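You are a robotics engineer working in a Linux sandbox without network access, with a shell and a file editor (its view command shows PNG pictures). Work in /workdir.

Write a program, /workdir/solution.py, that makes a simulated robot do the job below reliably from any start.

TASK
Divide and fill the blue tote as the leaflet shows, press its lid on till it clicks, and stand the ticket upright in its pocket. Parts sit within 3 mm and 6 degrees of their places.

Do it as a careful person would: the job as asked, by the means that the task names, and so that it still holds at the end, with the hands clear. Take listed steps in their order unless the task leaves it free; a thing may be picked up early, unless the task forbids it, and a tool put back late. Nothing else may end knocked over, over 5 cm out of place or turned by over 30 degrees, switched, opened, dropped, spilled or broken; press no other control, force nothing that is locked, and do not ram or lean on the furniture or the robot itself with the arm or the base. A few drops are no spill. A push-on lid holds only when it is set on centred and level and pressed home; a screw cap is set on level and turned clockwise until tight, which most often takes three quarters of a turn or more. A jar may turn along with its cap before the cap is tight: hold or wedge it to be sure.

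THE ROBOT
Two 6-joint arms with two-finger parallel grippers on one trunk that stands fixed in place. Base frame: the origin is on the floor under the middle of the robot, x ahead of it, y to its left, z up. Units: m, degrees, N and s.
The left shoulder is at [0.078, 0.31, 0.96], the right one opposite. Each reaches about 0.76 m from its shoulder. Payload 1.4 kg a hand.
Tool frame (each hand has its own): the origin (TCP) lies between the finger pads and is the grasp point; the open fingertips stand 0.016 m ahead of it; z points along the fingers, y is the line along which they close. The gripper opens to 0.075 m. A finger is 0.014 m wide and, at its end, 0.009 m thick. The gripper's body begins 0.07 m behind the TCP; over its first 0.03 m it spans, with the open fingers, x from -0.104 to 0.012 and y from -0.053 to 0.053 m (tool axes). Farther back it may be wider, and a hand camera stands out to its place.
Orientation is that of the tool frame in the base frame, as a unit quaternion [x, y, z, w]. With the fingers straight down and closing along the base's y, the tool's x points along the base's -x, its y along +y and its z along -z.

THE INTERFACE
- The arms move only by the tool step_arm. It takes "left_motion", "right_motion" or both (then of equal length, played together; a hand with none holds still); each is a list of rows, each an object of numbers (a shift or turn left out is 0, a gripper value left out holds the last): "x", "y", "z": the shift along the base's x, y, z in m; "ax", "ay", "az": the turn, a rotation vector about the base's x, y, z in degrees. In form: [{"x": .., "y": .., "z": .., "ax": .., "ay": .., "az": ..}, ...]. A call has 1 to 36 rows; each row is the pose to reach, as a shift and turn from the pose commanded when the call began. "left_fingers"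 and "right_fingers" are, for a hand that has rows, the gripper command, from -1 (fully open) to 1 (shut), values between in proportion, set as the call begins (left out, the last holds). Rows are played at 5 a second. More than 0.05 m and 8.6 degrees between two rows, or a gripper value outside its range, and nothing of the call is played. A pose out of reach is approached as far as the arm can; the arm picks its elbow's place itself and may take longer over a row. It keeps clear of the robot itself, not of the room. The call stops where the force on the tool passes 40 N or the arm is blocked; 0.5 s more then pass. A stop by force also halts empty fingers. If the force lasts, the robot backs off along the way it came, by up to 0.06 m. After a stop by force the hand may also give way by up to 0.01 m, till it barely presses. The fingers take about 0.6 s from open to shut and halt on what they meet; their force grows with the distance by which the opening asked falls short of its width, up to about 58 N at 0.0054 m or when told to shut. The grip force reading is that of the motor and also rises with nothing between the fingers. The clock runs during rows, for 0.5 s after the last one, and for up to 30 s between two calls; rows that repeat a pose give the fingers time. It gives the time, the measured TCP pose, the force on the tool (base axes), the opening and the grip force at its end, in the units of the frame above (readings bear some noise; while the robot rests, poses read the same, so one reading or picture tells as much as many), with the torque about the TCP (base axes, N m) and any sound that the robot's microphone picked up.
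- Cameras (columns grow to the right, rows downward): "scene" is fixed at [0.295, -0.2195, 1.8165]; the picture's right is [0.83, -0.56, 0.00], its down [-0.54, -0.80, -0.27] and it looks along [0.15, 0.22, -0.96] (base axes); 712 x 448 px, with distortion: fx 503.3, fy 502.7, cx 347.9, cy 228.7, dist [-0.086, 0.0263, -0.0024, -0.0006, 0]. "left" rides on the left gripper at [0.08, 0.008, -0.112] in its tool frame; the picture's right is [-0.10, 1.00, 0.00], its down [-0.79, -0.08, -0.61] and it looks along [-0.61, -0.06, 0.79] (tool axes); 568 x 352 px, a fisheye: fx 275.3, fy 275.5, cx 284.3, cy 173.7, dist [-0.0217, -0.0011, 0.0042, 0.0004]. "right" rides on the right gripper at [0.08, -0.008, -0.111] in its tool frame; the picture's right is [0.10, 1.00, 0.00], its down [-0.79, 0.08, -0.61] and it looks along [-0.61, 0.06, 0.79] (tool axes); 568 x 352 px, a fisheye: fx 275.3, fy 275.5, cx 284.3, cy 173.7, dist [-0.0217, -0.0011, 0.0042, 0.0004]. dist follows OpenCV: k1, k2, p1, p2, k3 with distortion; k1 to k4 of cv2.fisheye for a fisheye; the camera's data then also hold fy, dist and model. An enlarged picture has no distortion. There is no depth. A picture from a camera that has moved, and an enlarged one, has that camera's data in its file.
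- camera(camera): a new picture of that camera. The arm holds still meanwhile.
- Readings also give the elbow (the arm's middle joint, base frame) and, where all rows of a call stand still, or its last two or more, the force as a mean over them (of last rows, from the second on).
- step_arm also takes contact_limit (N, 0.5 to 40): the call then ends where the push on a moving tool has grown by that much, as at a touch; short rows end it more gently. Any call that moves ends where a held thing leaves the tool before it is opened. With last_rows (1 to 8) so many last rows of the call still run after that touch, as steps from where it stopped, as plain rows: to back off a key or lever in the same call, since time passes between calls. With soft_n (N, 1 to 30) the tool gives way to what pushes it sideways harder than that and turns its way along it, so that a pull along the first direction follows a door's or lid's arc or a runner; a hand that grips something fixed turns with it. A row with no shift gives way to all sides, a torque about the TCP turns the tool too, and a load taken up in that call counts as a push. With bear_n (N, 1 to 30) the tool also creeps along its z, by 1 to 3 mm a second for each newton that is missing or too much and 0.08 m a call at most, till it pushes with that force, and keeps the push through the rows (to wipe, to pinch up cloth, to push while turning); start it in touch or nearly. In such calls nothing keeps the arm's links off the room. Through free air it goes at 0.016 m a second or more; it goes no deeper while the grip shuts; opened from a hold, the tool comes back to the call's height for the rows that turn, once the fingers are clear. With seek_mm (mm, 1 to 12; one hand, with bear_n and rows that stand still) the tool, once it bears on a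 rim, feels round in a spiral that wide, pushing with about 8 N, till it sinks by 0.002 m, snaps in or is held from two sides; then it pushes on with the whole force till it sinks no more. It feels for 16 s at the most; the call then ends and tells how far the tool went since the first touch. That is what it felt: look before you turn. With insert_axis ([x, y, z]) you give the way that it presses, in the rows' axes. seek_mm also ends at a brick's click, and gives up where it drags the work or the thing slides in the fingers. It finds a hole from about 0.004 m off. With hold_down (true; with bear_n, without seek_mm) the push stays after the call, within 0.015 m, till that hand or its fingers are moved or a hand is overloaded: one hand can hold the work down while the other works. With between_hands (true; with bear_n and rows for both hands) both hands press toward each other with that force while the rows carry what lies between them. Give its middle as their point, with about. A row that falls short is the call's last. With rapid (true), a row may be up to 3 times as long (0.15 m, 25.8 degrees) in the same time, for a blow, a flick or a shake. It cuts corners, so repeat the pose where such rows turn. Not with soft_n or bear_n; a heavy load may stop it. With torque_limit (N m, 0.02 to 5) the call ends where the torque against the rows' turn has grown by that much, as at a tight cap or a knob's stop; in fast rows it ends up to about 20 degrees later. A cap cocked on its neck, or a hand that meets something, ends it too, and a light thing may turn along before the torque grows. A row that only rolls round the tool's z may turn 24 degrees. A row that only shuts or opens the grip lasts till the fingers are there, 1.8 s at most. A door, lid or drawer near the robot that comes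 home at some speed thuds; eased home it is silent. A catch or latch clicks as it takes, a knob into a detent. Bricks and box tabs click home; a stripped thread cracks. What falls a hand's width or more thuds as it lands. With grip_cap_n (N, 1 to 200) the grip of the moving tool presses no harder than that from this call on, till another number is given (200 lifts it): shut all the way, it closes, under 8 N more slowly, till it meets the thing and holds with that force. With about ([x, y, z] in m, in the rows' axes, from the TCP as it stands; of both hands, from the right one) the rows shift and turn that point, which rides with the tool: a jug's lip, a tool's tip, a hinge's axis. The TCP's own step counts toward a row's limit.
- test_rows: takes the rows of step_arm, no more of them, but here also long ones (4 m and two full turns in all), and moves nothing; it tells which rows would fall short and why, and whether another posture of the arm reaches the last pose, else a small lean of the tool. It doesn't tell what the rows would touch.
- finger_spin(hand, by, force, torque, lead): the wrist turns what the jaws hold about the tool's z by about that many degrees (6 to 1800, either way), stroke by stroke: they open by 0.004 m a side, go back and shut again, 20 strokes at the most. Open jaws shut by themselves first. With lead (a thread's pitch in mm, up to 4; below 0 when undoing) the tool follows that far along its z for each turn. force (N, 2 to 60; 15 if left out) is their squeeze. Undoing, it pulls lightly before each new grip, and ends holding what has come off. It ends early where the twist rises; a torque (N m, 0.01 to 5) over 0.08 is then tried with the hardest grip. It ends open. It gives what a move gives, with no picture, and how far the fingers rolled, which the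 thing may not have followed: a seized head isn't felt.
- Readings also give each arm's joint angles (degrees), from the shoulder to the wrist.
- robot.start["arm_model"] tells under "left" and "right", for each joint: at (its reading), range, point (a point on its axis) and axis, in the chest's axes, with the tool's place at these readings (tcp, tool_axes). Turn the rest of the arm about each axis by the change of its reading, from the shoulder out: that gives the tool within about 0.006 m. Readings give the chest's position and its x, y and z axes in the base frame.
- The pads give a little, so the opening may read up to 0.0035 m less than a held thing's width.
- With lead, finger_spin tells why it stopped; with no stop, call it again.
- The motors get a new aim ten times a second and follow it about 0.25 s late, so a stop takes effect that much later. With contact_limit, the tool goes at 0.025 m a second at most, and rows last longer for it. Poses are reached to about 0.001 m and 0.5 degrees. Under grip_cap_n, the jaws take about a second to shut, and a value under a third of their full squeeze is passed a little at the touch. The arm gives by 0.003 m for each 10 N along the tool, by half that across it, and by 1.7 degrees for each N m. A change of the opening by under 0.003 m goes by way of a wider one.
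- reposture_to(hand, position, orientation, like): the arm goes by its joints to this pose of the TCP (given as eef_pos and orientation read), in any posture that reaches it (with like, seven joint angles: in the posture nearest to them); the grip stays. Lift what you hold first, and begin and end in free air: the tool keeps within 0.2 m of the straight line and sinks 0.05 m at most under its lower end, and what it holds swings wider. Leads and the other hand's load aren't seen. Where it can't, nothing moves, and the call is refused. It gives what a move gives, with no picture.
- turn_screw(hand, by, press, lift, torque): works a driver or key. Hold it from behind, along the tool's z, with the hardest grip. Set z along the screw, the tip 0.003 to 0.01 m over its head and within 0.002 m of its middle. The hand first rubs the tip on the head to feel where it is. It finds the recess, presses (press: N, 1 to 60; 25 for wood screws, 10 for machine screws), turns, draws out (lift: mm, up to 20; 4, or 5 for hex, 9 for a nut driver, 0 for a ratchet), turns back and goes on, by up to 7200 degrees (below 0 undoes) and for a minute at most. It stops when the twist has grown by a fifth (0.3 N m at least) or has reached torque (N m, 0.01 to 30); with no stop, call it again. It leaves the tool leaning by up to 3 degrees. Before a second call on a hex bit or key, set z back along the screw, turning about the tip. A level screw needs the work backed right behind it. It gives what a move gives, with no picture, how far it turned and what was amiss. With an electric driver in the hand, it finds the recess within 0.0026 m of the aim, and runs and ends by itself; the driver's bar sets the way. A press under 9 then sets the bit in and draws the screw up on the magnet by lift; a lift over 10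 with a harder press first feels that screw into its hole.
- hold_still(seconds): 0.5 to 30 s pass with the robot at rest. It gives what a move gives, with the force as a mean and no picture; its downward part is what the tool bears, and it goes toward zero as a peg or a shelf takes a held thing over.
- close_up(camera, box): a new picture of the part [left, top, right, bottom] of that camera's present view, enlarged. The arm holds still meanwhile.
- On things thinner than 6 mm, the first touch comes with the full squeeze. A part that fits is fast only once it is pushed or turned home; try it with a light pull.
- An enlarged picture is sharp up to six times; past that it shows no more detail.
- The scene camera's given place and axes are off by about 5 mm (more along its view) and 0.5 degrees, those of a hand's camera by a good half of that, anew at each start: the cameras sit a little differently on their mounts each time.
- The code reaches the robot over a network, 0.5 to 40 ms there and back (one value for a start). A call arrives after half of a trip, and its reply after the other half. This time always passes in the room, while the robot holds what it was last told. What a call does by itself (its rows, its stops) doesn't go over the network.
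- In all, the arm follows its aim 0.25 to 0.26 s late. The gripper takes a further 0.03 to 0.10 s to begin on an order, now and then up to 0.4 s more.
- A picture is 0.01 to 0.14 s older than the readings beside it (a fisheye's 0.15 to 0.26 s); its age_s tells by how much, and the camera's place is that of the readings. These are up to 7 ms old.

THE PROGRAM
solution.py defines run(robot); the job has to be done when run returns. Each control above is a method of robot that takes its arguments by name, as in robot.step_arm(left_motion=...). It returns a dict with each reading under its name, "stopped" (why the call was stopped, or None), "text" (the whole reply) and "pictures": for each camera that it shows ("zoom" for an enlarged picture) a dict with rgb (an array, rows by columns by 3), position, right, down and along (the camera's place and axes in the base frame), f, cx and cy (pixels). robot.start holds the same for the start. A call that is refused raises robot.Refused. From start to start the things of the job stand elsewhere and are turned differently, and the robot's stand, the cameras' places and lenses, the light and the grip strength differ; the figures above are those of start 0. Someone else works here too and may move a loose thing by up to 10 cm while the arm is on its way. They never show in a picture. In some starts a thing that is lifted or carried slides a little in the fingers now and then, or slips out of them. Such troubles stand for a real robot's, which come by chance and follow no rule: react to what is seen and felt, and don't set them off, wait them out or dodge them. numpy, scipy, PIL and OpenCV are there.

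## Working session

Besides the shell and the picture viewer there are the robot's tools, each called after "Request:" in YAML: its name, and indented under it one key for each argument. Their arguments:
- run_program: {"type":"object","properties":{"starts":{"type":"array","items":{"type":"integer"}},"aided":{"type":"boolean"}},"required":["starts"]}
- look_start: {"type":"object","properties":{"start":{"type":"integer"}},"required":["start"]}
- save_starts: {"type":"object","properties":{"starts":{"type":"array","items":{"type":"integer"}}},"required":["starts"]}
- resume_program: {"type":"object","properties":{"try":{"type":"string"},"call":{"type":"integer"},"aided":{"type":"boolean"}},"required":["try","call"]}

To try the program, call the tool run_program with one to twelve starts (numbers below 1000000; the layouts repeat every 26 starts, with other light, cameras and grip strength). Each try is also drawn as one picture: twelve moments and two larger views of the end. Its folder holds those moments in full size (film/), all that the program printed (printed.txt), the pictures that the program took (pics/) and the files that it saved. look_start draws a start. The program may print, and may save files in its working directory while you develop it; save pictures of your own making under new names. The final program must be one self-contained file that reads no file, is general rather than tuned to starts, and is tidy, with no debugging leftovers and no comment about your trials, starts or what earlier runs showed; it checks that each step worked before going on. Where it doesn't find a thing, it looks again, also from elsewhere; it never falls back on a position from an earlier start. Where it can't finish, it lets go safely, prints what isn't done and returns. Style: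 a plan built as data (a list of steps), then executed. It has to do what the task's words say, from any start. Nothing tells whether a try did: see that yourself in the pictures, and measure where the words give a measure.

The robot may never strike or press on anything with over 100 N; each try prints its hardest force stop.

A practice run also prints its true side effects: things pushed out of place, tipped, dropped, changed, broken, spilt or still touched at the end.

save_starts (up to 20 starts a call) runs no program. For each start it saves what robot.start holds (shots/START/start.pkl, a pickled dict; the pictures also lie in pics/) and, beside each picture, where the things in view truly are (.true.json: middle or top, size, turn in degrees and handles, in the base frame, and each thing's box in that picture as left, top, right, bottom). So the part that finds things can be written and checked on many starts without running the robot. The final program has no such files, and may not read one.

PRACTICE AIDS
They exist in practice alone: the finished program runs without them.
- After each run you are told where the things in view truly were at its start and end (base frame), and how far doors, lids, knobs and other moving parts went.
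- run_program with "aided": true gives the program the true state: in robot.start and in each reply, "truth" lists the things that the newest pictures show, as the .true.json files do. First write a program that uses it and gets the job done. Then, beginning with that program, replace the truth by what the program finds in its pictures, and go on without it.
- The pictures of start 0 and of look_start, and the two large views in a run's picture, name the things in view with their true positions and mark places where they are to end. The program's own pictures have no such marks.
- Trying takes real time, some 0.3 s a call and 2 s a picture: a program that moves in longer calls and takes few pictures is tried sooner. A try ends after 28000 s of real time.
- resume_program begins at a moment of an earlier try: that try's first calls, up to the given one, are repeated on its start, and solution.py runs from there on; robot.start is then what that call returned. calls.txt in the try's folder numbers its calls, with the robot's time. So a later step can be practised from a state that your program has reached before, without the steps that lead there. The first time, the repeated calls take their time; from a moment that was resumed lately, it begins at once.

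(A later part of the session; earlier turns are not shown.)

```bash
cd /workdir/dev; ls; wc -l src/*; cat src/j_job.py
```

```text
006_start18.pkl
006_start2.pkl
009_start14.pkl
a.py
a10.py
a11.py
a12.py
a13.py
a14.py
a15.py
a16.py
a2.py
a3.py
a4.py
a5.py
a6.py
a7.py
a8.py
a9.py
b1.py
berths.pkl
build.sh
cases.py
chk.py
core.py
d1.py
d2.py
devtail.py
dv.py
e1.py
e2.py
e3.py
ed.py
final.py
final_v1.py
k0.py
lay.py
leaf.py
lint.py
mont.py
p1.py
p10.py
p2.py
p3.py
p4.py
p5.py
p6.py
p7.py
p8.py
p9.py
plot.py
r1.py
r2.py
r3.py
r4.py
r5.py
r6.py
r7.py
r8.py
r9.py
rp.py
s1.py
s2.py
s3.py
s4.py
s5.py
src
src_v1
src_v10
src_v11
src_v12
src_v13
src_v2
src_v3
src_v4
src_v5
src_v6
src_v7
src_v8
src_v9
t1.py
t10.py
t11.py
t12.py
t13.py
t14.py
t15.py
t16.py
t17.py
t2.py
t20.py
t21.py
t22.py
t23.py
t24.py
t25.py
t26.py
t27.py
t3.py
t30.py
t31.py
t32.py
t33.py
t4.py
t40.py
t41.py
t42.py
t43.py
t44.py
t45.py
t46.py
t47.py
t48.py
t49.py
t5.py
t50.py
t51.py
t52.py
t53.py
t54.py
t55.py
t6.py
t60.py
t61.py
t62.py
t63.py
t64.py
t65.py
t66.py
t67.py
t68.py
t69.py
t7.py
t70.py
t71.py
t72.py
t73.py
t74.py
t75.py
t76.py
t77.py
t78.py
t79.py
t8.py
t80.py
t9.py
toteviews.pkl
v0.py
why.py
x1.py
x10.py
x11.py
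x12.py
x13.py
x14.py
x15.py
x16.py
x17.py
x2.py
x3.py
x4.py
x5.py
x6.py
x7.py
x8.py
x9.py
xa.py
xb.py
xbase.py
   15 src/a_head.py
   93 src/b_geom.py
  182 src/c_shapes.py
  276 src/d_vision.py
  176 src/e_arm.py
   90 src/f_world.py
  154 src/g_scene.py
  103 src/h_plan.py
  383 src/i_work.py
  270 src/j_job.py
   44 src/k_run.py
 1786 total


# ---------------------------------------------------------------- the steps of the job

BIASES = 0, -0.6, 0.6, -1.2, 1.2, 0
RIB_TOP, EASY = 41.0, 11.5
LID_PLACE = shift(z=38)
TICKET_PLACE = shift(0, -64, FLOOR)


def cornered(end, x, z, lean=8, roll=4.5):
    """The ticket at its pocket, with the lower corner at that end down at `x` and `z`."""
    return standing(end * x, -66.5, z, -1.3 * end) @ turn("x", lean) @ turn("y", roll * end) @ shift(-32 * end)


class Packer(Worker):
    """Each step does its part of the job and checks it, or raises Trouble."""

    def choose_berth(self):
        """Settle how the tote is to stand, on its spot or just beside it, so that the hands can put everything in."""
        arm, home = self.left, self.tote.position
        ticket = next(part for part in self.things if part.shape is TICKET)
        racks = [self.rack.pose] + self.drawn_racks()[-2:]
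        moves = [(0, 0), (arm.radial(home), -25), (bearing(home), 30)]
        rim = [place(turn("z", angle), [88, 0, 25]) for angle in range(0, 360, 10)]

        def berth(move, yaw):
            return standing(*place(standing(*home, move[0]), [move[1], 0, 0]), arm.radial(home) + yaw)

        @functools.cache
        def cost(move, yaw):
            pose = berth(move, yaw)
            return 20 / np.clip(clearance(place(pose, rim), self.others(self.tote)), 2, 15) + np.minimum([
                min(self.short_cost(rack, pose) + (rack is not racks[0]) for rack in racks),
                best_grip([arm], ticket, pose @ cornered(self.far_end(pose), 28, 20), [(CLOSED, pose)], RESERVE).cost,
                best_grip(self.arms, Thing(LID, pose @ LID_PLACE), pose @ LID_PLACE, []).cost / 2], 15).sum()

        def bother(move, yaw):
            turning = wrap(arm.radial(home) + yaw - bearing(self.tote.pose[:, 0]))
            return abs(move[1]) / 40 + abs(turning) / 180 + abs(wrap(2 * yaw)) / 100

        least, yaws = np.inf, [side + yaw for side in (0, 180) for yaw in range(-20, 21, 5)]
        for move, yaw in sorted(itertools.product(moves, yaws), key=lambda way: bother(*way)):
            if bother(move, yaw) + EASY < least:
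                total = bother(move, yaw) + max(cost(move, yaw - 5), cost(move, yaw + 5), EASY)
                least, self.berth = (total, berth(move, yaw)) if total < least else (least, self.berth)

    def face_tote(self):
        note("YAW", bearing(self.tote.pose[:, 0]), bearing(self.berth[:, 0]))
        for _ in range(5):
            angle = wrap(bearing(self.berth[:, 0]) - bearing(self.tote.pose[:, 0]))
            if abs(angle) < 6 and apart(self.tote.pose, self.berth) < 15:
                return
            self.turn_tote(self.left, angle)
        raise Trouble("the tote doesn't turn")

    def ready_lid(self):
        """Bring the lid nearer now if the filled tote would stand in the hand's way."""
        later = [(FILLED, self.tote.pose)] + [body for body in self.others(self.lid) if body[0] not in TUBES]
        if best_grip(self.arms, self.lid, self.tote.pose @ LID_PLACE, later, 1.5 * RESERVE).cost == np.inf:
            self.relay(self.lid, self.tote.pose @ LID_PLACE, later)

    def turn_tote(self, arm, angle):
        """Take the tote by its wall to its berth, and turn it as far towards the angle as the wrist goes."""
        tote = self.tote

        def sweep(hold):
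            poses = [standing(*self.berth[:2, 3], tote.position[2], bearing(tote.pose[:, 0]) + part) @ hold.pose
                     for part in np.linspace(0, angle, int(abs(angle) / 6) + 2)]
            return list(itertools.takewhile(lambda pose: effort(arm, pose, hold.opening, [], 12) < np.inf, poses))

        def worth(hold):
            return len(sweep(hold)) - effort(arm, tote.pose @ hold.pose, hold.opening, self.others(tote))

        hold = max(holds(TOTE), key=worth)
        self.fetch(Grip(0, arm, tote, hold, np.eye(4), np.eye(4)))
        poses = sweep(hold)
        arm.lift(20)
        arm.move(shift(z=24) @ poses[0], step=15)
        arm.play([arm.joints(shift(z=24) @ pose) for pose in poses])
        arm.move(shift(z=-3) @ poses[-1], step=9, rest=2)
        self.release(14)
        if not self.refit(self.view(arm, corners(tote)), tote, ROUGH):
            self.find(arm, tote)

    def inspect(self, view, thing, goal, spread):
        """Look at a thing that was put into the tote; return whether it is seen, and its offset from its goal."""
        thing.put(self.tote.pose @ goal, self.tote)
        thing.tries += 1
        self.refit(view, self.tote, NEAR)
        seen = self.refit(view, thing, spread)
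        note("PLACED", thing.name, seen, place(inverse(self.tote.pose), thing.position), self.offset(thing, goal))
        return seen, self.offset(thing, goal)

    def slot_divider(self, shape, goal):
        """Where a divider comes down on the ribs, the height of that touch tells how low it hangs in the fingers."""
        arm, thing, goal = self.take(shape, goal)
        aside = 0.0
        for bias in BIASES:
            height = self.slide_in(goal @ shift(z=RIB_TOP - FLOOR), bias, aside)
            stray = self.offset(thing, goal)[1]
            if height > -6:
                thing.put(shift(z=np.clip(height, -1.5, 1.5) - height) @ thing.pose, arm)
            elif abs(stray) < 3:
                height = self.lower(goal, [(0, aside, z) for z in (20, 15, 10, 5, -1, -3)])
                if height < 16.5:
                    break
            aside = np.clip(aside - 0.7 * stray * (abs(stray) > 1.2), -7, 7)
            arm.lift(54 - self.offset(thing, goal)[2])
        else:
            raise Trouble(f"the {thing.name} doesn't go into its slots")
        if height > 1.5:
            self.lower(goal, [(0, aside, -4 - min(height, 5))])
        self.release(8, self.tote)
        for view in self.circle(arm, self.tote.position, [(40, 15, 290)]):
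            seen, offset = self.inspect(view, thing, goal, (0.7, 1.5, 5, 2, 4, 1.5))
            if thing.tries < 3 and (not seen or any(abs(offset[1:]) > (4, 5, 8, 4, 4))):
                raise Trouble(f"the {thing.name} isn't home in its slots")
        thing.put(self.tote.pose @ goal, self.tote)
        thing.in_place = True

    def stand_tube(self, shape, goal):
        arm, thing, goal = self.take(shape, goal)
        for _ in range(4):
            self.line_up(goal @ shift(0.5), (76, 50), 1.2)
            if self.lower_tube(thing, goal):
                break
            arm.lift(62 - self.offset(thing, goal)[2])
        else:
            raise Trouble(f"the {thing.name} doesn't go into its cell")
        self.release(9, self.tote)
        seen, offset = self.inspect(self.view(arm, corners(self.tote)), thing, goal, (3, 3, 0.5, 0.3, 0.3, 0.01))
        if not seen and thing.tries < 3:
            self.find(arm, thing)
            raise Trouble(f"the {thing.name} isn't seen standing in its cell")
        along, across = goal[:2, :2] @ (offset[:2] + [0.7, 0])
        off = np.hypot(along, min(abs(across), 2))
        if shape is not SLEEVE and off > 2.2 + 0.2 * thing.tries:
            raise Trouble(f"the {thing.name} stands {off:.1f} mm off its place")
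        thing.put(self.tote.pose @ goal, self.tote)
        thing.in_place = True

    def lower_tube(self, tube, goal):
        """Lower a tube till it stands, or till the fingers are just above the dividers; tell whether it got so far."""
        least = TOTE.height + 1 - FLOOR - place(inverse(tube.local), hand_points(self.grip.hold.width))[:, 2].min()
        if least > 24:
            self.grip.passing = True
            raise Trouble(f"the {tube.name} has swung in the fingers")
        for z, offset in self.sink(goal, np.maximum((44, 39, 33, 27, 17, 9, 2, -1.5, -2, -3, -4), least), 1.4):
            if np.hypot(*offset[:2]) > 7.5:
                return False
            if z < max(least + 0.1, 0) and offset[2] < max(least + 2, 1) or z < 20 and offset[2] > 33:
                break
        return offset[2] < max(least, 0) + 6

    def clicked(self):
        return any("snap" in arm.heard for arm in self.arms)

    def close_tote(self):
        if not self.lid.in_place:
            self.set_lid()
        if not self.clicked():
            self.press_lid()
        if not self.clicked():
            self.lid.in_place = False
            raise Trouble("the lid didn't click")
        self.tote.shape = CLOSED
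        self.things = [thing for thing in self.things if thing.base is not self.tote and thing is not self.lid]

    def set_lid(self):
        arm, lid, goal = self.take(LID, LID_PLACE)
        for _ in range(5):
            self.line_up(goal, (50, 35), 1.2)
            for z, offset in self.sink(goal, (30, 25, 20, 15, 11, 9, 6, 3, 0, -2, -3, -4)):
                if z == 15:
                    self.refit(self.view(arm, corners(self.tote)), self.tote, CLOSE)
                if z < 0 and offset[2] < 2.5 and np.hypot(*offset[:2]) < 2.5:
                    self.release(20)
                    lid.in_place = True
                    return
                if offset[2] > z + 12:
                    break
            arm.lift(45 - offset[2])
        raise Trouble("the lid doesn't go over the rim")

    def press_lid(self):
        """Press ever harder on the middle of the handle, with the fingers shut, till the lid snaps."""
        def touching(arm, tilt, z=0):
            return shift(*place(self.lid.pose, [0, 0, 54 + z])) @ tip_at(0, 0, 0, arm.radial(self.lid.position), tilt)

        arm, tilt = min(itertools.product(self.arms, (10, 20, 30, 40)),
                        key=lambda way: effort(way[0], touching(*way), 0, [], 2 * RESERVE) + way[1] / 25)
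        handle = functools.partial(touching, arm, tilt)
        self.call(arm)
        self.hover(arm, self.lid, handle, (40, 15), 1.5, width=0)
        arm.move(handle(), step=5, rest=2)
        for depth in range(30, 140, 12):
            clicked = self.clicked()
            arm.play([arm.pressing(handle(), depth)] * 3)
            note("press", depth, (arm.pose - handle())[:3, 3], arm.reply[arm.side + "_ft_force"])
            if clicked or arm.reply[arm.side + "_ft_force"][2] > 30:
                break
        arm.play([arm.joints(handle())] * 2)
        arm.lift(60)

    def far_end(self, tote):
        """1 if the pocket's +x end is the one farther from the left shoulder, else -1."""
        return np.sign(np.cos(np.radians(bearing(tote[:, 0]) - self.left.radial(tote[:, 3]))))

    def pocket_ticket(self):
        """The ticket is held by its edges and leans outward, so that the fingers pass the lid.

        One corner goes in through the pocket's open front and follows its back to the end, till the other drops in.
        The wrist is pitched against the drag, which would drive that corner down and wedge it.
        """
        end = self.far_end(self.tote.pose)
        arm, ticket, _ = self.take(TICKET, cornered(end, 28, 20))

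        def bottom():
            return place(inverse(self.tote.pose) @ ticket.pose, [[32, 0, 0], [-32, 0, 0]])

        def aim(x, z, righted=0):
            lean = np.degrees(np.arctan((6 - ticket.local[0, 3]) / 29)) + spare
            return cornered(end, x, z, np.clip(lean, 6, 13) - 1.5 * righted, 4.5 - 3 * righted) @ self.grip.end

        def over(height):
            return self.tote.pose @ aim(22, 30 + height) @ inverse(ticket.local)

        def lead(start, goal, swing, pitch=0.0):
            self.guide([aim(*point) for point in np.linspace(start, goal, 4)[1:]], -end * arm.sign * swing, pitch)
            note("go", goal, bottom().ravel(), untwist(inverse(self.tote.pose) @ ticket.pose @ inverse(self.grip.end))[3:], arm.reply[arm.side + "_ft_force"])

        for spare in 2, 4, 0.5, 3:
            self.hover(arm, self.tote, over, (50, 0), 1.5, rise=55)
            note("go", untwist(ticket.local))
            lead((22, 30), (22, 17), 0)
            lead((22, 17), (22, 17), 1.7)
            pitch = -1.0
            for x in range(30, 50, 2):
                lead((x - 3, 15), (x, 15), 1.5, pitch)
                if max(end * bottom()[:, 0]) > 33.5:
                    break
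                pitch = np.clip(pitch + 0.8 * (arm.joints(arm.target) - arm.q)[1:4].sum(), -7, 0)
                note("pitch", round(pitch, 1))
            lead((x, 15, 0), (35, 9, 1), 1.0, pitch / 3)
            self.refit(self.view(arm, corners(self.tote)), self.tote, NEAR)
            note("go", True, bottom().ravel())
            if bottom()[:, 2].max() < 18.5 and bottom()[:, 1].mean() > -66:
                break
            arm.lift(30)
        else:
            raise Trouble("the ticket doesn't go into the pocket")
        self.release(20, self.tote)
        ticket.in_place = True

    def check_ticket(self):
        """Look at the pocket's front to see whether the ticket stands in it and hides the blue wall."""
        ticket = next(thing for thing in self.things if thing.shape is TICKET)
        face = [[(x, 0, z) for x in range(-24, 25, 6) for z in (24, 30, 36)]]
        inward = np.sign(wrap(bearing(self.tote.pose[:, 1]) - self.left.radial(self.tote.position)))
        for swing, tilt in (60, 15), (45, 25), (75, 5):
            for view in self.circle(self.left, place(self.tote.pose, [0, -50, 20]), [(inward * swing, tilt, 270)], 100):
                ticket.put(self.tote.pose @ TICKET_PLACE, self.tote)
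                seen = self.refit(view, self.tote, NEAR) and self.refit(view, ticket, (1, 1.5, 4, 5, 2, 1))
                offset = self.offset(ticket, TICKET_PLACE)
                blue = likeness("blue", view.sample(view.rgb, view.project(place(ticket.pose, face))[0])).mean()
                note("PLACED", "ticket", seen, offset, blue)
                if seen and blue < 0.4 and offset[2] < 5.5 and np.abs(offset[3:]).max() < 6:
                    return
        raise Trouble("the ticket isn't seen upright in its pocket")
```

```bash
cd /workdir/dev; cat src/k_run.py src/h_plan.py
```

```text
# ---------------------------------------------------------------- the plan and its execution

TRIES = 7
PLAN = [
    ("find the things on the table", Packer.survey),
    ("choose how the tote is to stand", Packer.choose_berth),
    ("turn the tote towards the left hand", Packer.face_tote),
    ("have the lid within reach", Packer.ready_lid),
    *[(f"slot in a {shape.name}", Packer.slot_divider, shape, goal)
      for shape in (LONG, SHORT) for goal in PLACES[shape]],
    *[(f"stand a {shape.name} in its cell", Packer.stand_tube, shape, goal)
      for shape in TUBES for goal in PLACES[shape]],
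    ("press the lid on till it clicks", Packer.close_tote),
    ("stand the ticket in its pocket", Packer.pocket_ticket),
    ("see that the ticket stands upright", Packer.check_ticket),
]


def attempt(robot, packer, words, action, *arguments):
    """Do a step, again after each trouble; tell whether it worked."""
    packer.faint.clear()
    for count in range(TRIES):
        try:
            if count:
                packer.recover(afresh=count == 3)
            action(packer, *arguments)
            return True
        except (Trouble, robot.Refused, ValueError, cv2.error) as trouble:
            note("trouble", trouble)
            print(f"Trouble while trying to {words}: {trouble}")
    return False


def run(robot):
    packer = Packer(robot)
    done = len(list(itertools.takewhile(lambda step: attempt(robot, packer, *step), PLAN)))
    clear = attempt(robot, packer, "take the hands away", Packer.withdraw)
    undone = list(dict.fromkeys(step[0] for step in PLAN[done:])) + ["take the hands away"] * (not clear)
    if undone:
        print("Not done: " + "; ".join(undone))
    else:
        print("The tote is filled and shut, and the ticket stands in its pocket.")


# ---------------------------------------------------------------- choosing grips

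RESERVE, STRETCH, TRUNK_RADIUS = 8, -12, 182


class Hold:
    """Where the tool sits on a thing, how wide the thing is there, how far the fingers open and how hard they shut.

    The thing may sit `slack` beside its place on the pads, and is let go `fall` above its goal.
    """

    def __init__(self, pose, width, opening, cost=0.0, force=FULL_FORCE, fall=0.0, slack=5.0):
        self.pose, self.width, self.opening, self.cost = pose, width, opening, cost
        self.force, self.fall, self.slack = force, fall, slack


def tip_at(x, y, z, heading, tilt):
    """The tool pose that puts the middle of the fingertips at a point."""
    return shift(x, y, z) @ pointing(heading, tilt) @ shift(z=-16)


def holds(shape, toppled=False):
    """The ways to hold a thing; a toppled tube is held leaning enough to stand it up, or else across its middle."""
    if shape in TUBES:
        tilts, width = (40, 46, 52, 58) if toppled else range(22, 60, 6), 2 * shape.radius
        across = [Hold(tip_at(4, 0, z, 0, tilt), width, width + gap,
                       abs(tilt - 105) / 25 + abs(z - 30) / 16 + 40 / gap, 16)
                  for tilt in range(75, 140, 15) for z in (14, 30, 46) for gap in (10, 22) if toppled]
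        return across + [Hold(tip_at(6.5 * sine, 0, 46 + 3 * sine - deeper, 0, tilt), width, width + 22,
                              (tilt - 22) / 25 - deeper / 5, 16, max(0, deeper - 2))
                         for tilt, sine in zip(tilts, np.sin(np.radians(tilts))) for deeper in (0, 8)]
    if shape is LID:
        return [Hold(tip_at(0, 0, np.clip(20 + tilt / 2, 40, 45), heading, tilt), width, min(width + 22, OPEN),
                     cost + abs(tilt - 28) / 25)
                for heading, width, cost in ((90, 64, 0), (0, 12, 2)) for tilt in (22, 28, 34, 40, 44, 47, 50, 53)]
    if shape is TOTE:
        return [Hold(shift(x, y) @ turn("z", heading + flip) @ tip_at(-6, 0, 30, 0, 0), 4.6, 24)
                for x, y, heading in ((0, 56, 0), (64.5, -5.5, 90), (-64.5, -5.5, 90)) for flip in (0, 180)]
    if shape is TICKET:
        return [Hold(tip_at(0, 3.7, 29, 90, 0), 64, OPEN, slack=0.9)]
    middle, depth = (0, 15) if shape is LONG else (-5.5, 12)
    return [Hold(shift(middle) @ turn("z", flip) @ tip_at(-7 + tilt / 5, 0, shape.height - depth, 0, tilt),
                 3, 24, abs(tilt - 10) / 25) for flip in (0, 180) for tilt in range(-20, 50, 10)]


def symmetries(shape, pose):
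    """The turns that leave a thing as it is; for a toppled tube, those that let the hand come from above."""
    step = 15 if shape in TUBES else 180 if shape in (LONG, LID, TICKET) else 360
    ways = [turn("z", angle) for angle in range(0, 360, step)]
    if tilt_of(pose) < 45:
        return ways
    flips = np.eye(4), shift(z=shape.height) @ turn("x", 180)
    return [way @ flip for way in ways for flip in flips if (pose @ way)[2, 0] < -0.82 * np.hypot(*pose[2, :2])]


class Grip:
    """A way of taking a thing from its home to a goal; a passing grip only moves it to a better place."""
    home, passing = None, True

    def __init__(self, cost, arm, thing, hold, start, end):
        self.cost, self.arm, self.thing, self.hold, self.start, self.end = cost, arm, thing, hold, start, end

    def is_firm(self):
        """Whether the opening suits the thing, the pads giving a little."""
        return max(self.hold.width - 4, 0.7) < self.arm.width < self.hold.width + 2


def effort(arm, pose, width, obstacles, reserve=0):
    """How awkward a tool pose is: infinite where it touches something or leaves less reach than `reserve`."""
    if arm.margin(pose) < reserve / 4:
        return np.inf
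    beyond = place(turn("z", arm.radial(pose[:, 3])), [reserve, 0, 20])
    margin = min(arm.margin(pose), arm.margin(shift(*beyond) @ pose)) - reserve / 4
    if margin < 0:
        return np.inf
    points = place(pose, hand_points(width))
    trunk = np.hypot(*points[points[:, 2] < 930, :2].T).min(initial=999) - TRUNK_RADIUS
    room = min(14, points[:, 2].min() - TABLE, trunk, clearance(points[points[:, 2] < 830], obstacles))
    askew = abs(arm.joints(pose)[5]) / 150 + 12 * pose[2, 1]**2
    return 6 / (margin + 4) + 16 / (room + 3) + askew if room > 0.8 else np.inf


def best_grips(arms, thing, goals, obstacles, reserve=0):
    """For each goal, the easiest way for one of the arms to take a thing there."""
    def easiest(arm, hold, pose, width, reserve=0):
        return min(((effort(arm, pose @ way @ hold.pose, width, obstacles, reserve), way)
                    for way in symmetries(thing.shape, pose)), key=lambda pair: pair[0])

    picks = [(arm, hold, *easiest(arm, hold, thing.gripped, hold.opening, reserve))
             for arm, hold in itertools.product(arms, holds(thing.shape, tilt_of(thing.pose) > 45))]
    for goal in goals:
        grips = [Grip(np.inf, None, thing, None, None, None)]
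        for arm, hold, cost, start in picks:
            if cost < np.inf:
                more, end = easiest(arm, hold, shift(z=hold.fall) @ goal, hold.width + 3)
                grips.append(Grip(hold.cost + cost + more, arm, thing, hold, start, end))
        yield min(grips, key=lambda grip: grip.cost)


def best_grip(arms, thing, goal, obstacles, reserve=0):
    return next(best_grips(arms, thing, [goal], obstacles, reserve))
```

```bash
cd /workdir/dev; cat src/i_work.py
```

```text
# ---------------------------------------------------------------- handling things

SURE = {TOTE: 0.6, CLOSED: 0.5, LID: 0.6, RACK: 0.45, LONG: 0.5, SHORT: 0.5,
        TICKET: 0.35, SLEEVE: 0.35, FERRULE: 0.35, SPACER: 0.35}
DIM = 0.18
IN_HAND = (2, 1, 2, 0.3, 2, 0.4), (5, 2, 6, 0.3, 8, 0.4)
IN_SLOT = (1.5, 0.1, 0.02, 3, 0.02, 0.02), (4, 0.1, 0.02, 10, 0.02, 0.02)
EDGE_ON, SLIPPED = (0.1, 1, 0.1, 0.3, 0.1, 0.4), (3, 1, 3, 0.3, 6, 0.4)
TOPPLED = (90, TABLE), (62, TABLE), (38, TABLE), (90, MAT + 42), (60, MAT + 25), (30, MAT + 10)
DRAWS = (12, 6), (20, 10), (28, 14), (36, 20)
SLIDE = (-1.2, 0, 5), (-1.2, 0.5, 0.5), (0.3, 1, -0.5), (1.8, 1, -1.5), (1.8, 0.5, -5), (0.6, 0, -8), (0, 0, -12)
FLOOR = 4.0
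PLACES = {LONG: [shift(0, y, FLOOR) for y in (13, -24)], SHORT: [standing(x, 0, FLOOR, 90) for x in (-21.5, 21.5)],
          **{tube: [shift(x, y, FLOOR) for x in (0, -43, 43)] for tube, y in zip(TUBES, (34.5, -5.5, -40))}}


def corners(thing, margin=14):
    shape = thing.shape
    if shape in TUBES:
        low, high = (-shape.radius, -shape.radius, 0), (shape.radius, shape.radius, shape.height)
    else:
        low, high = shape.low.min(0), shape.high.max(0)
    return place(thing.pose, list(itertools.product(*zip(np.subtract(low, margin), np.add(high, margin)))))


class Worker(Scene):
    """Picks things up and sets them down, looking before each touch.

    `faint` counts how often a thing didn't show well from close by, though a search found it just there.
    """

    def __init__(self, robot):
        super().__init__(robot)
        self.grip, self.faint = None, collections.Counter()

    def refit(self, view, thing, *spreads):
        """Update a thing from a view, trying the spreads in turn; tell whether it was seen."""
        sure = DIM if thing.shape is LONG and thing.base is self.tote else SURE[thing.shape]
        for spread in spreads:
            match = view.fit(self.group(thing), thing.pose, spread, self.others(thing))
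            if thing is self.rack and match.score > 0.3:
                match = self.refit_rack(view, match)
            if match.score > sure * 0.8**self.faint[thing] and match.points > 45:
                thing.put(match.pose, thing.base)
                return True
        return False

    def refit_rack(self, view, match):
        """Better a match of the rack by seeing how each plate sits and leans in its slot."""
        rack = self.rack
        for _ in range(2):
            rack.put(match.pose)
            for part in self.things:
                if part.base is rack:
                    self.refit(view, part, *IN_SLOT)
            match = view.fit(self.group(rack), levelled(rack.pose, rack.position[2]), CLOSE, self.others(rack))
        return match

    def refit_held(self, view):
        """See how the held thing sits: square to the pads, along which it can slide and turn."""
        thing, hold = self.grip.thing, self.grip.hold.pose
        thing.local = twist(untwist(thing.local @ hold) * [1, 1, 1, 0, 1, 0]) @ inverse(hold)
        if thing.shape in (LONG, SHORT) and self.grip.is_firm():
            self.refit(view, thing, EDGE_ON)
            thing.put(view.fit_end(thing.shape, thing.pose), thing.base)
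            return self.refit(view, thing, EDGE_ON)
        if thing.shape in TUBES and self.grip.is_firm():
            return self.refit_held_tube(view, thing, hold)
        order = [1, 0, 2, 4, 3, 5] if abs(hold[0, 1]) > 0.7 else slice(None)
        return self.grip.is_firm() and self.refit(view, thing, *np.array(IN_HAND)[:, order])

    def refit_held_tube(self, view, tube, hold):
        """A tube that is in plain sight and doesn't match well has slid down between the pads or swung about them."""
        def fit(guess, spread):
            return view.fit([appearance(tube.shape, guess)], guess, spread, self.others(tube))

        match, pads = fit(tube.pose, IN_HAND[0]), shift(*place(hold, [0, 0, 10]))
        if match.score < 0.46 and match.points > 45:
            moves = [pads @ turn("y", swing) @ shift(z=-slide) @ inverse(pads)
                     for swing in (0, -15, 15) for slide in (0, 8, 16, 24)]
            slipped = [fit(tube.base.pose @ inverse(hold) @ move, SLIPPED) for move in moves]
            note("SLID", tube.name, round(match.score, 2), [round(m.score, 2) for m in slipped])
            enough = np.clip(match.score + 0.12, 0.38, 0.44)
            better = [other for other in slipped if other.score > enough and other.points > 45]
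            match = max([match] + better, key=lambda other: other.score)
        note("HELD", tube.name, round(match.score, 2), match.points, untwist(inverse(tube.pose) @ match.pose))
        if match.score > SURE[tube.shape] and match.points > 45:
            tube.put(match.pose, tube.base)
        return match.score > SURE[tube.shape]

    def traces(self, views, thing, area):
        """Where the views may show a thing at rest, as (match, pose); a tube may have toppled."""
        others = [(other.shape, other.pose) for other in self.things if thing not in (other, other.base)]
        rests = [(self.group(thing), np.eye(4), {self.tote: MAT, self.rack: RACK_FLOOR}.get(thing, TABLE))]
        if thing.shape in TUBES:
            for tilt, floor in TOPPLED:
                toppled = thing.shape.leaning(tilt)
                shape, offset = appearance(thing.shape, toppled)
                rests.append(([(shape, toppled @ offset)], toppled, floor))
        if thing is self.lid:
            rests += [(alone(LID), np.eye(4), MAT + 42)]
        for group, offset, floor in rests:
            on_tote = floor > RACK_FLOOR
            within = self.tote.position[:2] + [[-75], [75]] if on_tote else area
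            for _, match in self.spot(views, group, floor, within, others):
                as_seen = thing in (self.tote, self.lid) or leans(offset)
                pose = (match.pose if as_seen else levelled(match.pose, floor)) @ offset
                turned = thing in (self.tote, self.rack) and pose[:3, 0] @ thing.pose[:3, 0] < 0
                afloat = on_tote and apart(match.pose, self.tote.pose) > 85 or abs(match.pose[2, 3] - floor) > 20
                if leans(offset):
                    upper_half = place(pose, [[0, 0, z] for z in (30, 45, 60)])
                    afloat |= clearance(upper_half, others) > thing.shape.radius + 8
                    match = Match(match.pose, match.information, 0.85 * match.score, match.points)
                middle = place(pose, [[0, 0, 45 if thing is self.lid else thing.shape.height / 2]])
                plain = match.score > max(SURE[thing.shape], 0.45) and match.points > 90
                if plain and not turned and not afloat and clearance(middle, others) > 8:
                    yield match, pose

    def find(self, arm, thing):
        """Look for a thing that isn't where it was, from one side after another and at last all over the table."""
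        found = []
        for side in ALL_ROUND:
            views = self.circle(arm, thing.position, [side], 150)
            found += self.traces(views, thing, thing.position[:2] + [[-200], [200]])
            if any(match.score > SURE[thing.shape] + 0.2 and match.points > 140 for match, _ in found):
                break
        else:
            found += self.traces(self.sweep(), thing, AREA)
        if not found:
            raise Trouble(f"the {thing.name} can't be found")
        _, pose = max(found, key=lambda trace: trace[0].merit - apart(trace[1], thing.pose) / 2000)
        note("FOUND", thing.name, pose[:3, 3], (pose - thing.pose)[:3, 3], round(tilt_of(pose)), [(round(m.score, 2), m.points) for m, _ in found])
        in_tote = inverse(self.tote.pose) @ pose
        if thing.shape in TUBES and tilt_of(pose) < 15 and np.abs(in_tote[:2, 3]).max() < 55:
            thing.put(self.tote.pose @ levelled(in_tote, FLOOR), self.tote)
        else:
            thing.put(pose)

    def hover(self, arm, stand, target, heights, tolerance, width=None, rise=35):
        """Bring the tool to `target(height)`, which depends on `stand`, till the camera sees it there."""
        stage, held = 0, self.grip and self.grip.thing
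        for _ in range(8):
            arm.settle(arm.within_reach(target(heights[stage])), rise, width=width if stage or held else 0)
            view = self.view(arm, np.vstack([corners(thing) for thing in (stand, held) if thing]))
            if held and not (self.refit_held(view) or stage and self.grip.is_firm()):
                raise Trouble(f"the {held.name} isn't seen in the fingers")
            if not self.refit(view, stand, NEAR if tilt_of(stand.pose) < 15 else LYING):
                expected = stand.pose
                self.find(arm, stand)
                self.faint[stand] = self.faint[stand] + 1 if apart(expected, stand.pose) < 4 else 0
                raise Trouble(f"the {stand.name} wasn't where it had been")
            point = held.local if held else shift(z=16)
            wanted, reached = arm.within_reach(target(heights[stage])) @ point, arm.pose @ point
            error, off = untwist(inverse(wanted) @ reached), apart(wanted, reached)
            note("hover", stand.name, error)
            if stage and off < tolerance and np.abs(error[3:]).max() < 1.5 * tolerance:
                break
            stage = int(off < 15)
        if not stage or off > 2 * tolerance + 1 or arm.margin(target(0)) < -4:
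            raise Trouble(f"the hand doesn't come to rest over the {stand.name}")

    def fetch(self, grip):
        """Line the fingers up over a thing and grip it."""
        arm, thing, hold = grip.arm, grip.thing, grip.hold
        thing.put(thing.pose @ grip.start, thing.base)
        self.call(arm)
        stand, aim = thing.base or thing, hold.pose
        for tries_left in range(5, -1, -1):
            self.hover(arm, stand, lambda z: shift(z=z) @ thing.gripped @ aim, (60, 28), 2.0, hold.opening)
            arm.move(thing.gripped @ aim, step=10, rest=2)
            miss = place(inverse(arm.pose) @ thing.gripped @ hold.pose, [0, 0, 10])[0]
            note("down", untwist(inverse(arm.target) @ arm.pose), round(miss, 1))
            if abs(miss) < hold.slack + 0.3 * (tries_left < 3) or not tries_left:
                break
            aim = aim @ shift(0.5 * miss)
            arm.lift(60)
        arm.grip(0, hold.force)
        note("width", arm.width)
        if not grip.is_firm():
            arm.grip(hold.opening)
            arm.lift(70)
            if thing.shape in TUBES:
                self.find(arm, thing)
            raise Trouble(f"the fingers missed the {thing.name}")
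        grip.home = thing.gripped
        thing.put(grip.home, arm)
        thing.local[1, 3] = 0 if thing is not self.tote else thing.local[1, 3]
        self.grip = grip

    def release(self, gap, base=None):
        arm, thing = self.grip.arm, self.grip.thing
        self.grip = None
        thing.put(thing.pose, base)
        arm.grip(min(arm.width + gap, OPEN))
        arm.lift(70)

    def easiest(self, shape, goal, reserve=0):
        """The best grip on any thing of a shape that isn't in its place yet; one that is in the tote comes first."""
        loose = [thing for thing in self.things if thing.shape is shape and not thing.in_place]
        if not loose:
            self.note_tubes(self.sweep())
            raise Trouble(f"a {shape.name} is missing")
        loose = [thing for thing in loose if apart(thing.pose, self.tote.pose) < 90] or loose
        return min((best_grip(self.arms, thing, self.tote.pose @ goal, self.others(thing), reserve) for thing in loose),
                   key=lambda grip: (grip.cost, grip.thing.position[0]))

    def take(self, shape, goal):
        """Pick up the handiest thing of a shape, unless one is held; return the arm, the thing and its goal."""
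        if not self.grip:
            grip = self.easiest(shape, goal)
            for _ in range(2):
                if grip.cost == np.inf and shape in TUBES + (LID,):
                    self.relay(grip.thing, self.tote.pose @ goal, self.others(grip.thing))
                    grip = self.easiest(shape, goal)
            if grip.cost == np.inf:
                grip = self.easiest(shape, goal, STRETCH)
            if grip.cost == np.inf:
                raise Trouble(f"the {shape.name} is out of reach")
            note("TAKE", shape.name, grip.arm.side, round(180 - tilt_of(grip.hold.pose)), round(grip.cost, 1))
            racked = grip.thing.base is self.rack
            self.fetch(grip)
            grip.passing = False
            if racked:
                self.draw_rack()
            grip.arm.lift(85)
        return self.grip.arm, self.grip.thing, goal @ self.grip.end

    def drawn_racks(self):
        """Poses of the rack a little nearer than it first stood."""
        return [self.rack_home @ shift(y=-way) @ turn("z", sense * angle) for way, angle in DRAWS for sense in (-1, 1)]

    def short_cost(self, rack, tote):
        """How hard it is to take the short dividers that are left from the rack to the tote, at those poses."""
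        others = [(other.shape, other.pose) for other in self.things
                  if other.base is None and other not in (self.rack, self.tote)]
        shorts = [part for part in self.things if part.base is self.rack and part.shape is SHORT]
        if shorts and clearance(place(rack, RACK.top_edge()[0]), others + [(TOTE, tote)]) < 3:
            return np.inf
        others += [(RACK, rack), (TOTE, tote)] + [(LONG, tote @ goal) for goal in PLACES[LONG]]
        moved = [Thing(SHORT, rack @ levelled(part.local, 0)) for part in shorts]
        return max((best_grip([self.left], short, tote @ goal, others, RESERVE).cost
                    for short in moved for goal in PLACES[SHORT]), default=0)

    def draw_rack(self):
        """Draw the rack a little nearer by the gripped divider, if those behind it are hard to reach."""
        arm, rack = self.grip.arm, self.rack
        now, *places = [levelled(pose, rack.position[2]) for pose in [rack.pose] + self.drawn_racks()]
        hand = inverse(now) @ arm.pose
        costs = [max(self.short_cost(pose, self.tote.pose), 6) if arm.margin(pose @ hand) > -3 else np.inf
                 for pose in places]
        if min(costs) + 1 < self.short_cost(now, self.tote.pose):
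            note("DRAW", np.argmin(costs) + 1, np.array(costs))
            arm.drag(places[np.argmin(costs)] @ hand)
            note("DRAW", untwist(inverse(places[np.argmin(costs)] @ hand) @ arm.pose))
            rack.put(levelled(arm.pose @ inverse(hand), now[2, 3]))

    def free_spots(self, thing):
        """Places among the other things where a thing can stand on the table, the nearest first."""
        about = np.array([other.position for other in self.things if other.base is None]
                         + [self.berth[:3, 3] + [90, -250, 0]])
        yaws = np.add((0, -25, 25, -45, 45) if thing is self.lid else (0,), bearing(thing.pose[:, 0]))
        spots = [standing(x, y, TABLE, yaw) for x in np.arange(self.berth[0, 3], about[:, 0].max(), 20)
                 for y in np.arange(about[:, 1].min(), about[:, 1].max(), 20) for yaw in yaws]
        rim, others = thing.shape.top_edge()[0] * [1, 1, 0.2], self.others(thing)
        far = max(place(thing.pose, rim)[:, 0].max(), about[:, 0].max() + 20)
        for spot in sorted(spots, key=lambda spot: apart(spot, thing.pose))[:400 * len(yaws)]:
            points = place(spot, rim)
            out_of_the_way = thing is self.lid or apart(spot, self.berth) > 160
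            if out_of_the_way and points[:, 0].max() <= far and clearance(points, others) > 22:
                yield spot

    def best_stop(self, thing, stops, later, most):
        """Cost, grip and stop of the first (stop, goal) pair that a thing easily goes by, or of the best of `most`."""
        ways = [(np.inf, None, None)]
        grips = best_grips(self.arms, thing, (stop for stop, _ in stops), self.others(thing))
        for (stop, goal), grip in zip(stops, grips):
            if grip.cost < np.inf:
                onward = best_grip(self.arms, Thing(thing.shape, stop), goal, later, 2 * RESERVE)
                ways.append((onward.cost + grip.cost / 10, grip, stop))
                if onward.cost < 5.5 or len(ways) > most:
                    break
        return min(ways, key=lambda way: way[0])

    def relay(self, thing, goal, later):
        """Set a thing that no grip takes to its goal on a free spot from which one does, among the `later` bodies.

        A toppled tube that can't be stood up is laid down so that it can.
        """
        spots = list(self.free_spots(thing))
        cost, grip, spot = self.best_stop(thing, [(spot, goal) for spot in spots], later, 40)
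        if cost == np.inf and tilt_of(thing.pose) > 45:
            stops = [(spot @ turn("z", yaw) @ thing.shape.leaning(90), spot)
                     for spot in spots[::3] for yaw in range(0, 180, 30)]
            cost, grip, spot = self.best_stop(thing, stops, later, 60)
        if cost == np.inf:
            raise Trouble(f"the {thing.name} is out of reach")
        note("RELAY", thing.name, thing.position, spot[:3, 3], grip.arm.side, round(180 - tilt_of(grip.hold.pose)))
        self.fetch(grip)
        grip.arm.lift(85)
        self.set_down(spot @ grip.end)

    def set_down(self, spot):
        """Put the held thing on the table."""
        arm, thing = self.grip.arm, self.grip.thing
        arm.settle(shift(z=40) @ spot @ inverse(thing.local), 45)
        self.refit_held(self.view(arm, corners(thing)))
        arm.settle(shift(z=20) @ spot @ inverse(thing.local), 30)
        arm.move(shift(z=-3) @ spot @ inverse(thing.local), step=7, rest=2)
        self.release(18)
        thing.put(shift(*(thing.pose - spot)[:2, 3]) @ spot)

    def offset(self, thing, goal):
        return untwist(inverse(self.tote.pose @ goal) @ thing.pose)

    def line_up(self, goal, heights, tolerance=1.0):
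        def over(height):
            return self.tote.pose @ shift(z=height) @ goal @ inverse(self.grip.thing.local)

        self.hover(self.grip.arm, self.tote, over, heights, tolerance)

    def guide(self, poses, swing=0.0, pitch=0.0):
        """Lead the held thing through poses in the tote's frame, shoulder and wrist pulling by `swing` and `pitch`."""
        arm, thing = self.grip.arm, self.grip.thing
        poses = [self.tote.pose @ pose @ inverse(thing.local) for pose in poses]
        arm.target = poses[-1]
        arm.play([arm.joints(pose) + [swing, 0, 0, pitch, 0, 0] for pose in poses + poses[-1:] * 2])

    def lower(self, goal, path):
        """Lower the held thing along (x, y, z) steps from its goal; tell the height that it got to."""
        self.guide([goal @ shift(*step) for step in path])
        note("lower", path[-1][2], self.offset(self.grip.thing, goal), self.grip.arm.reply[self.grip.arm.side + "_ft_force"])
        return self.offset(self.grip.thing, goal)[2]

    def sink(self, goal, heights, ahead=0.0):
        """Lower the held thing to one height after another, each step steered against the stray of the last."""
        steer = np.zeros(3)
        for z in heights:
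            wanted = np.array([ahead if z < 30 else ahead / 2, 0, z])
            self.lower(goal, [wanted + steer])
            yield z, self.offset(self.grip.thing, goal)
            stray = self.offset(self.grip.thing, goal)[:3] - wanted
            steer = np.clip(steer - [0.65, 0.55, 0.4] * stray, [-4, -4, -9], 4)

    def slide_in(self, mouth, bias, aside):
        """A divider comes down a little to one end of its slot and slides along till that end drops in too."""
        outward = (inverse(self.tote.pose @ mouth) @ turn("z", self.grip.arm.radial(self.tote.position)))[:2, :2]
        along, inward = np.array([np.sign(outward[0] @ [1, -1]), 0]), np.array([0, -outward[1, 0]])
        self.line_up(mouth @ shift(*(bias - 1.2) * along), (24, 11))
        return self.lower(mouth, [(*(bias + x) * along + y * inward + [0, aside], z) for x, y, z in SLIDE])

    def recover(self, afresh):
        """Rise clear after a trouble and look for a thing that has left the fingers; `afresh` puts a held one down."""
        for arm in self.arms:
            if arm.pose[2, 3] < 860:
                if 0.7 < arm.width < 8 and not self.grip:
                    arm.grip(arm.width + 12)
                arm.lift(865 - arm.pose[2, 3])
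        if self.grip:
            self.grip.arm.grip(0, self.grip.hold.force)
            if not self.grip.is_firm():
                arm, thing, self.grip = self.grip.arm, self.grip.thing, None
                note("DROP", thing.name, thing.position, place(inverse(self.tote.pose), thing.position))
                thing.put(levelled(thing.pose, TABLE))
                self.find(arm, thing)
            elif self.grip.passing or afresh and self.grip.thing.shape not in PLATES:
                self.put_aside()

    def put_aside(self):
        """Set the held thing down where it came from or, if that was in the tote or aslant, on a free spot."""
        arm, thing, home = self.grip.arm, self.grip.thing, self.grip.home
        if thing is not self.tote and (leans(home) or apart(home, self.tote.pose) < 90):
            spots = (spot @ way for spot in self.free_spots(thing) for way in symmetries(thing.shape, spot))
            home = next((spot for spot in spots if arm.margin(shift(z=40) @ spot @ inverse(thing.local)) > 5), home)
        self.set_down(home)

    def withdraw(self):
        """Set down whatever is still held, and take both hands away."""
        if self.grip:
            self.put_aside()
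        for arm in self.arms:
            self.park(arm)
```

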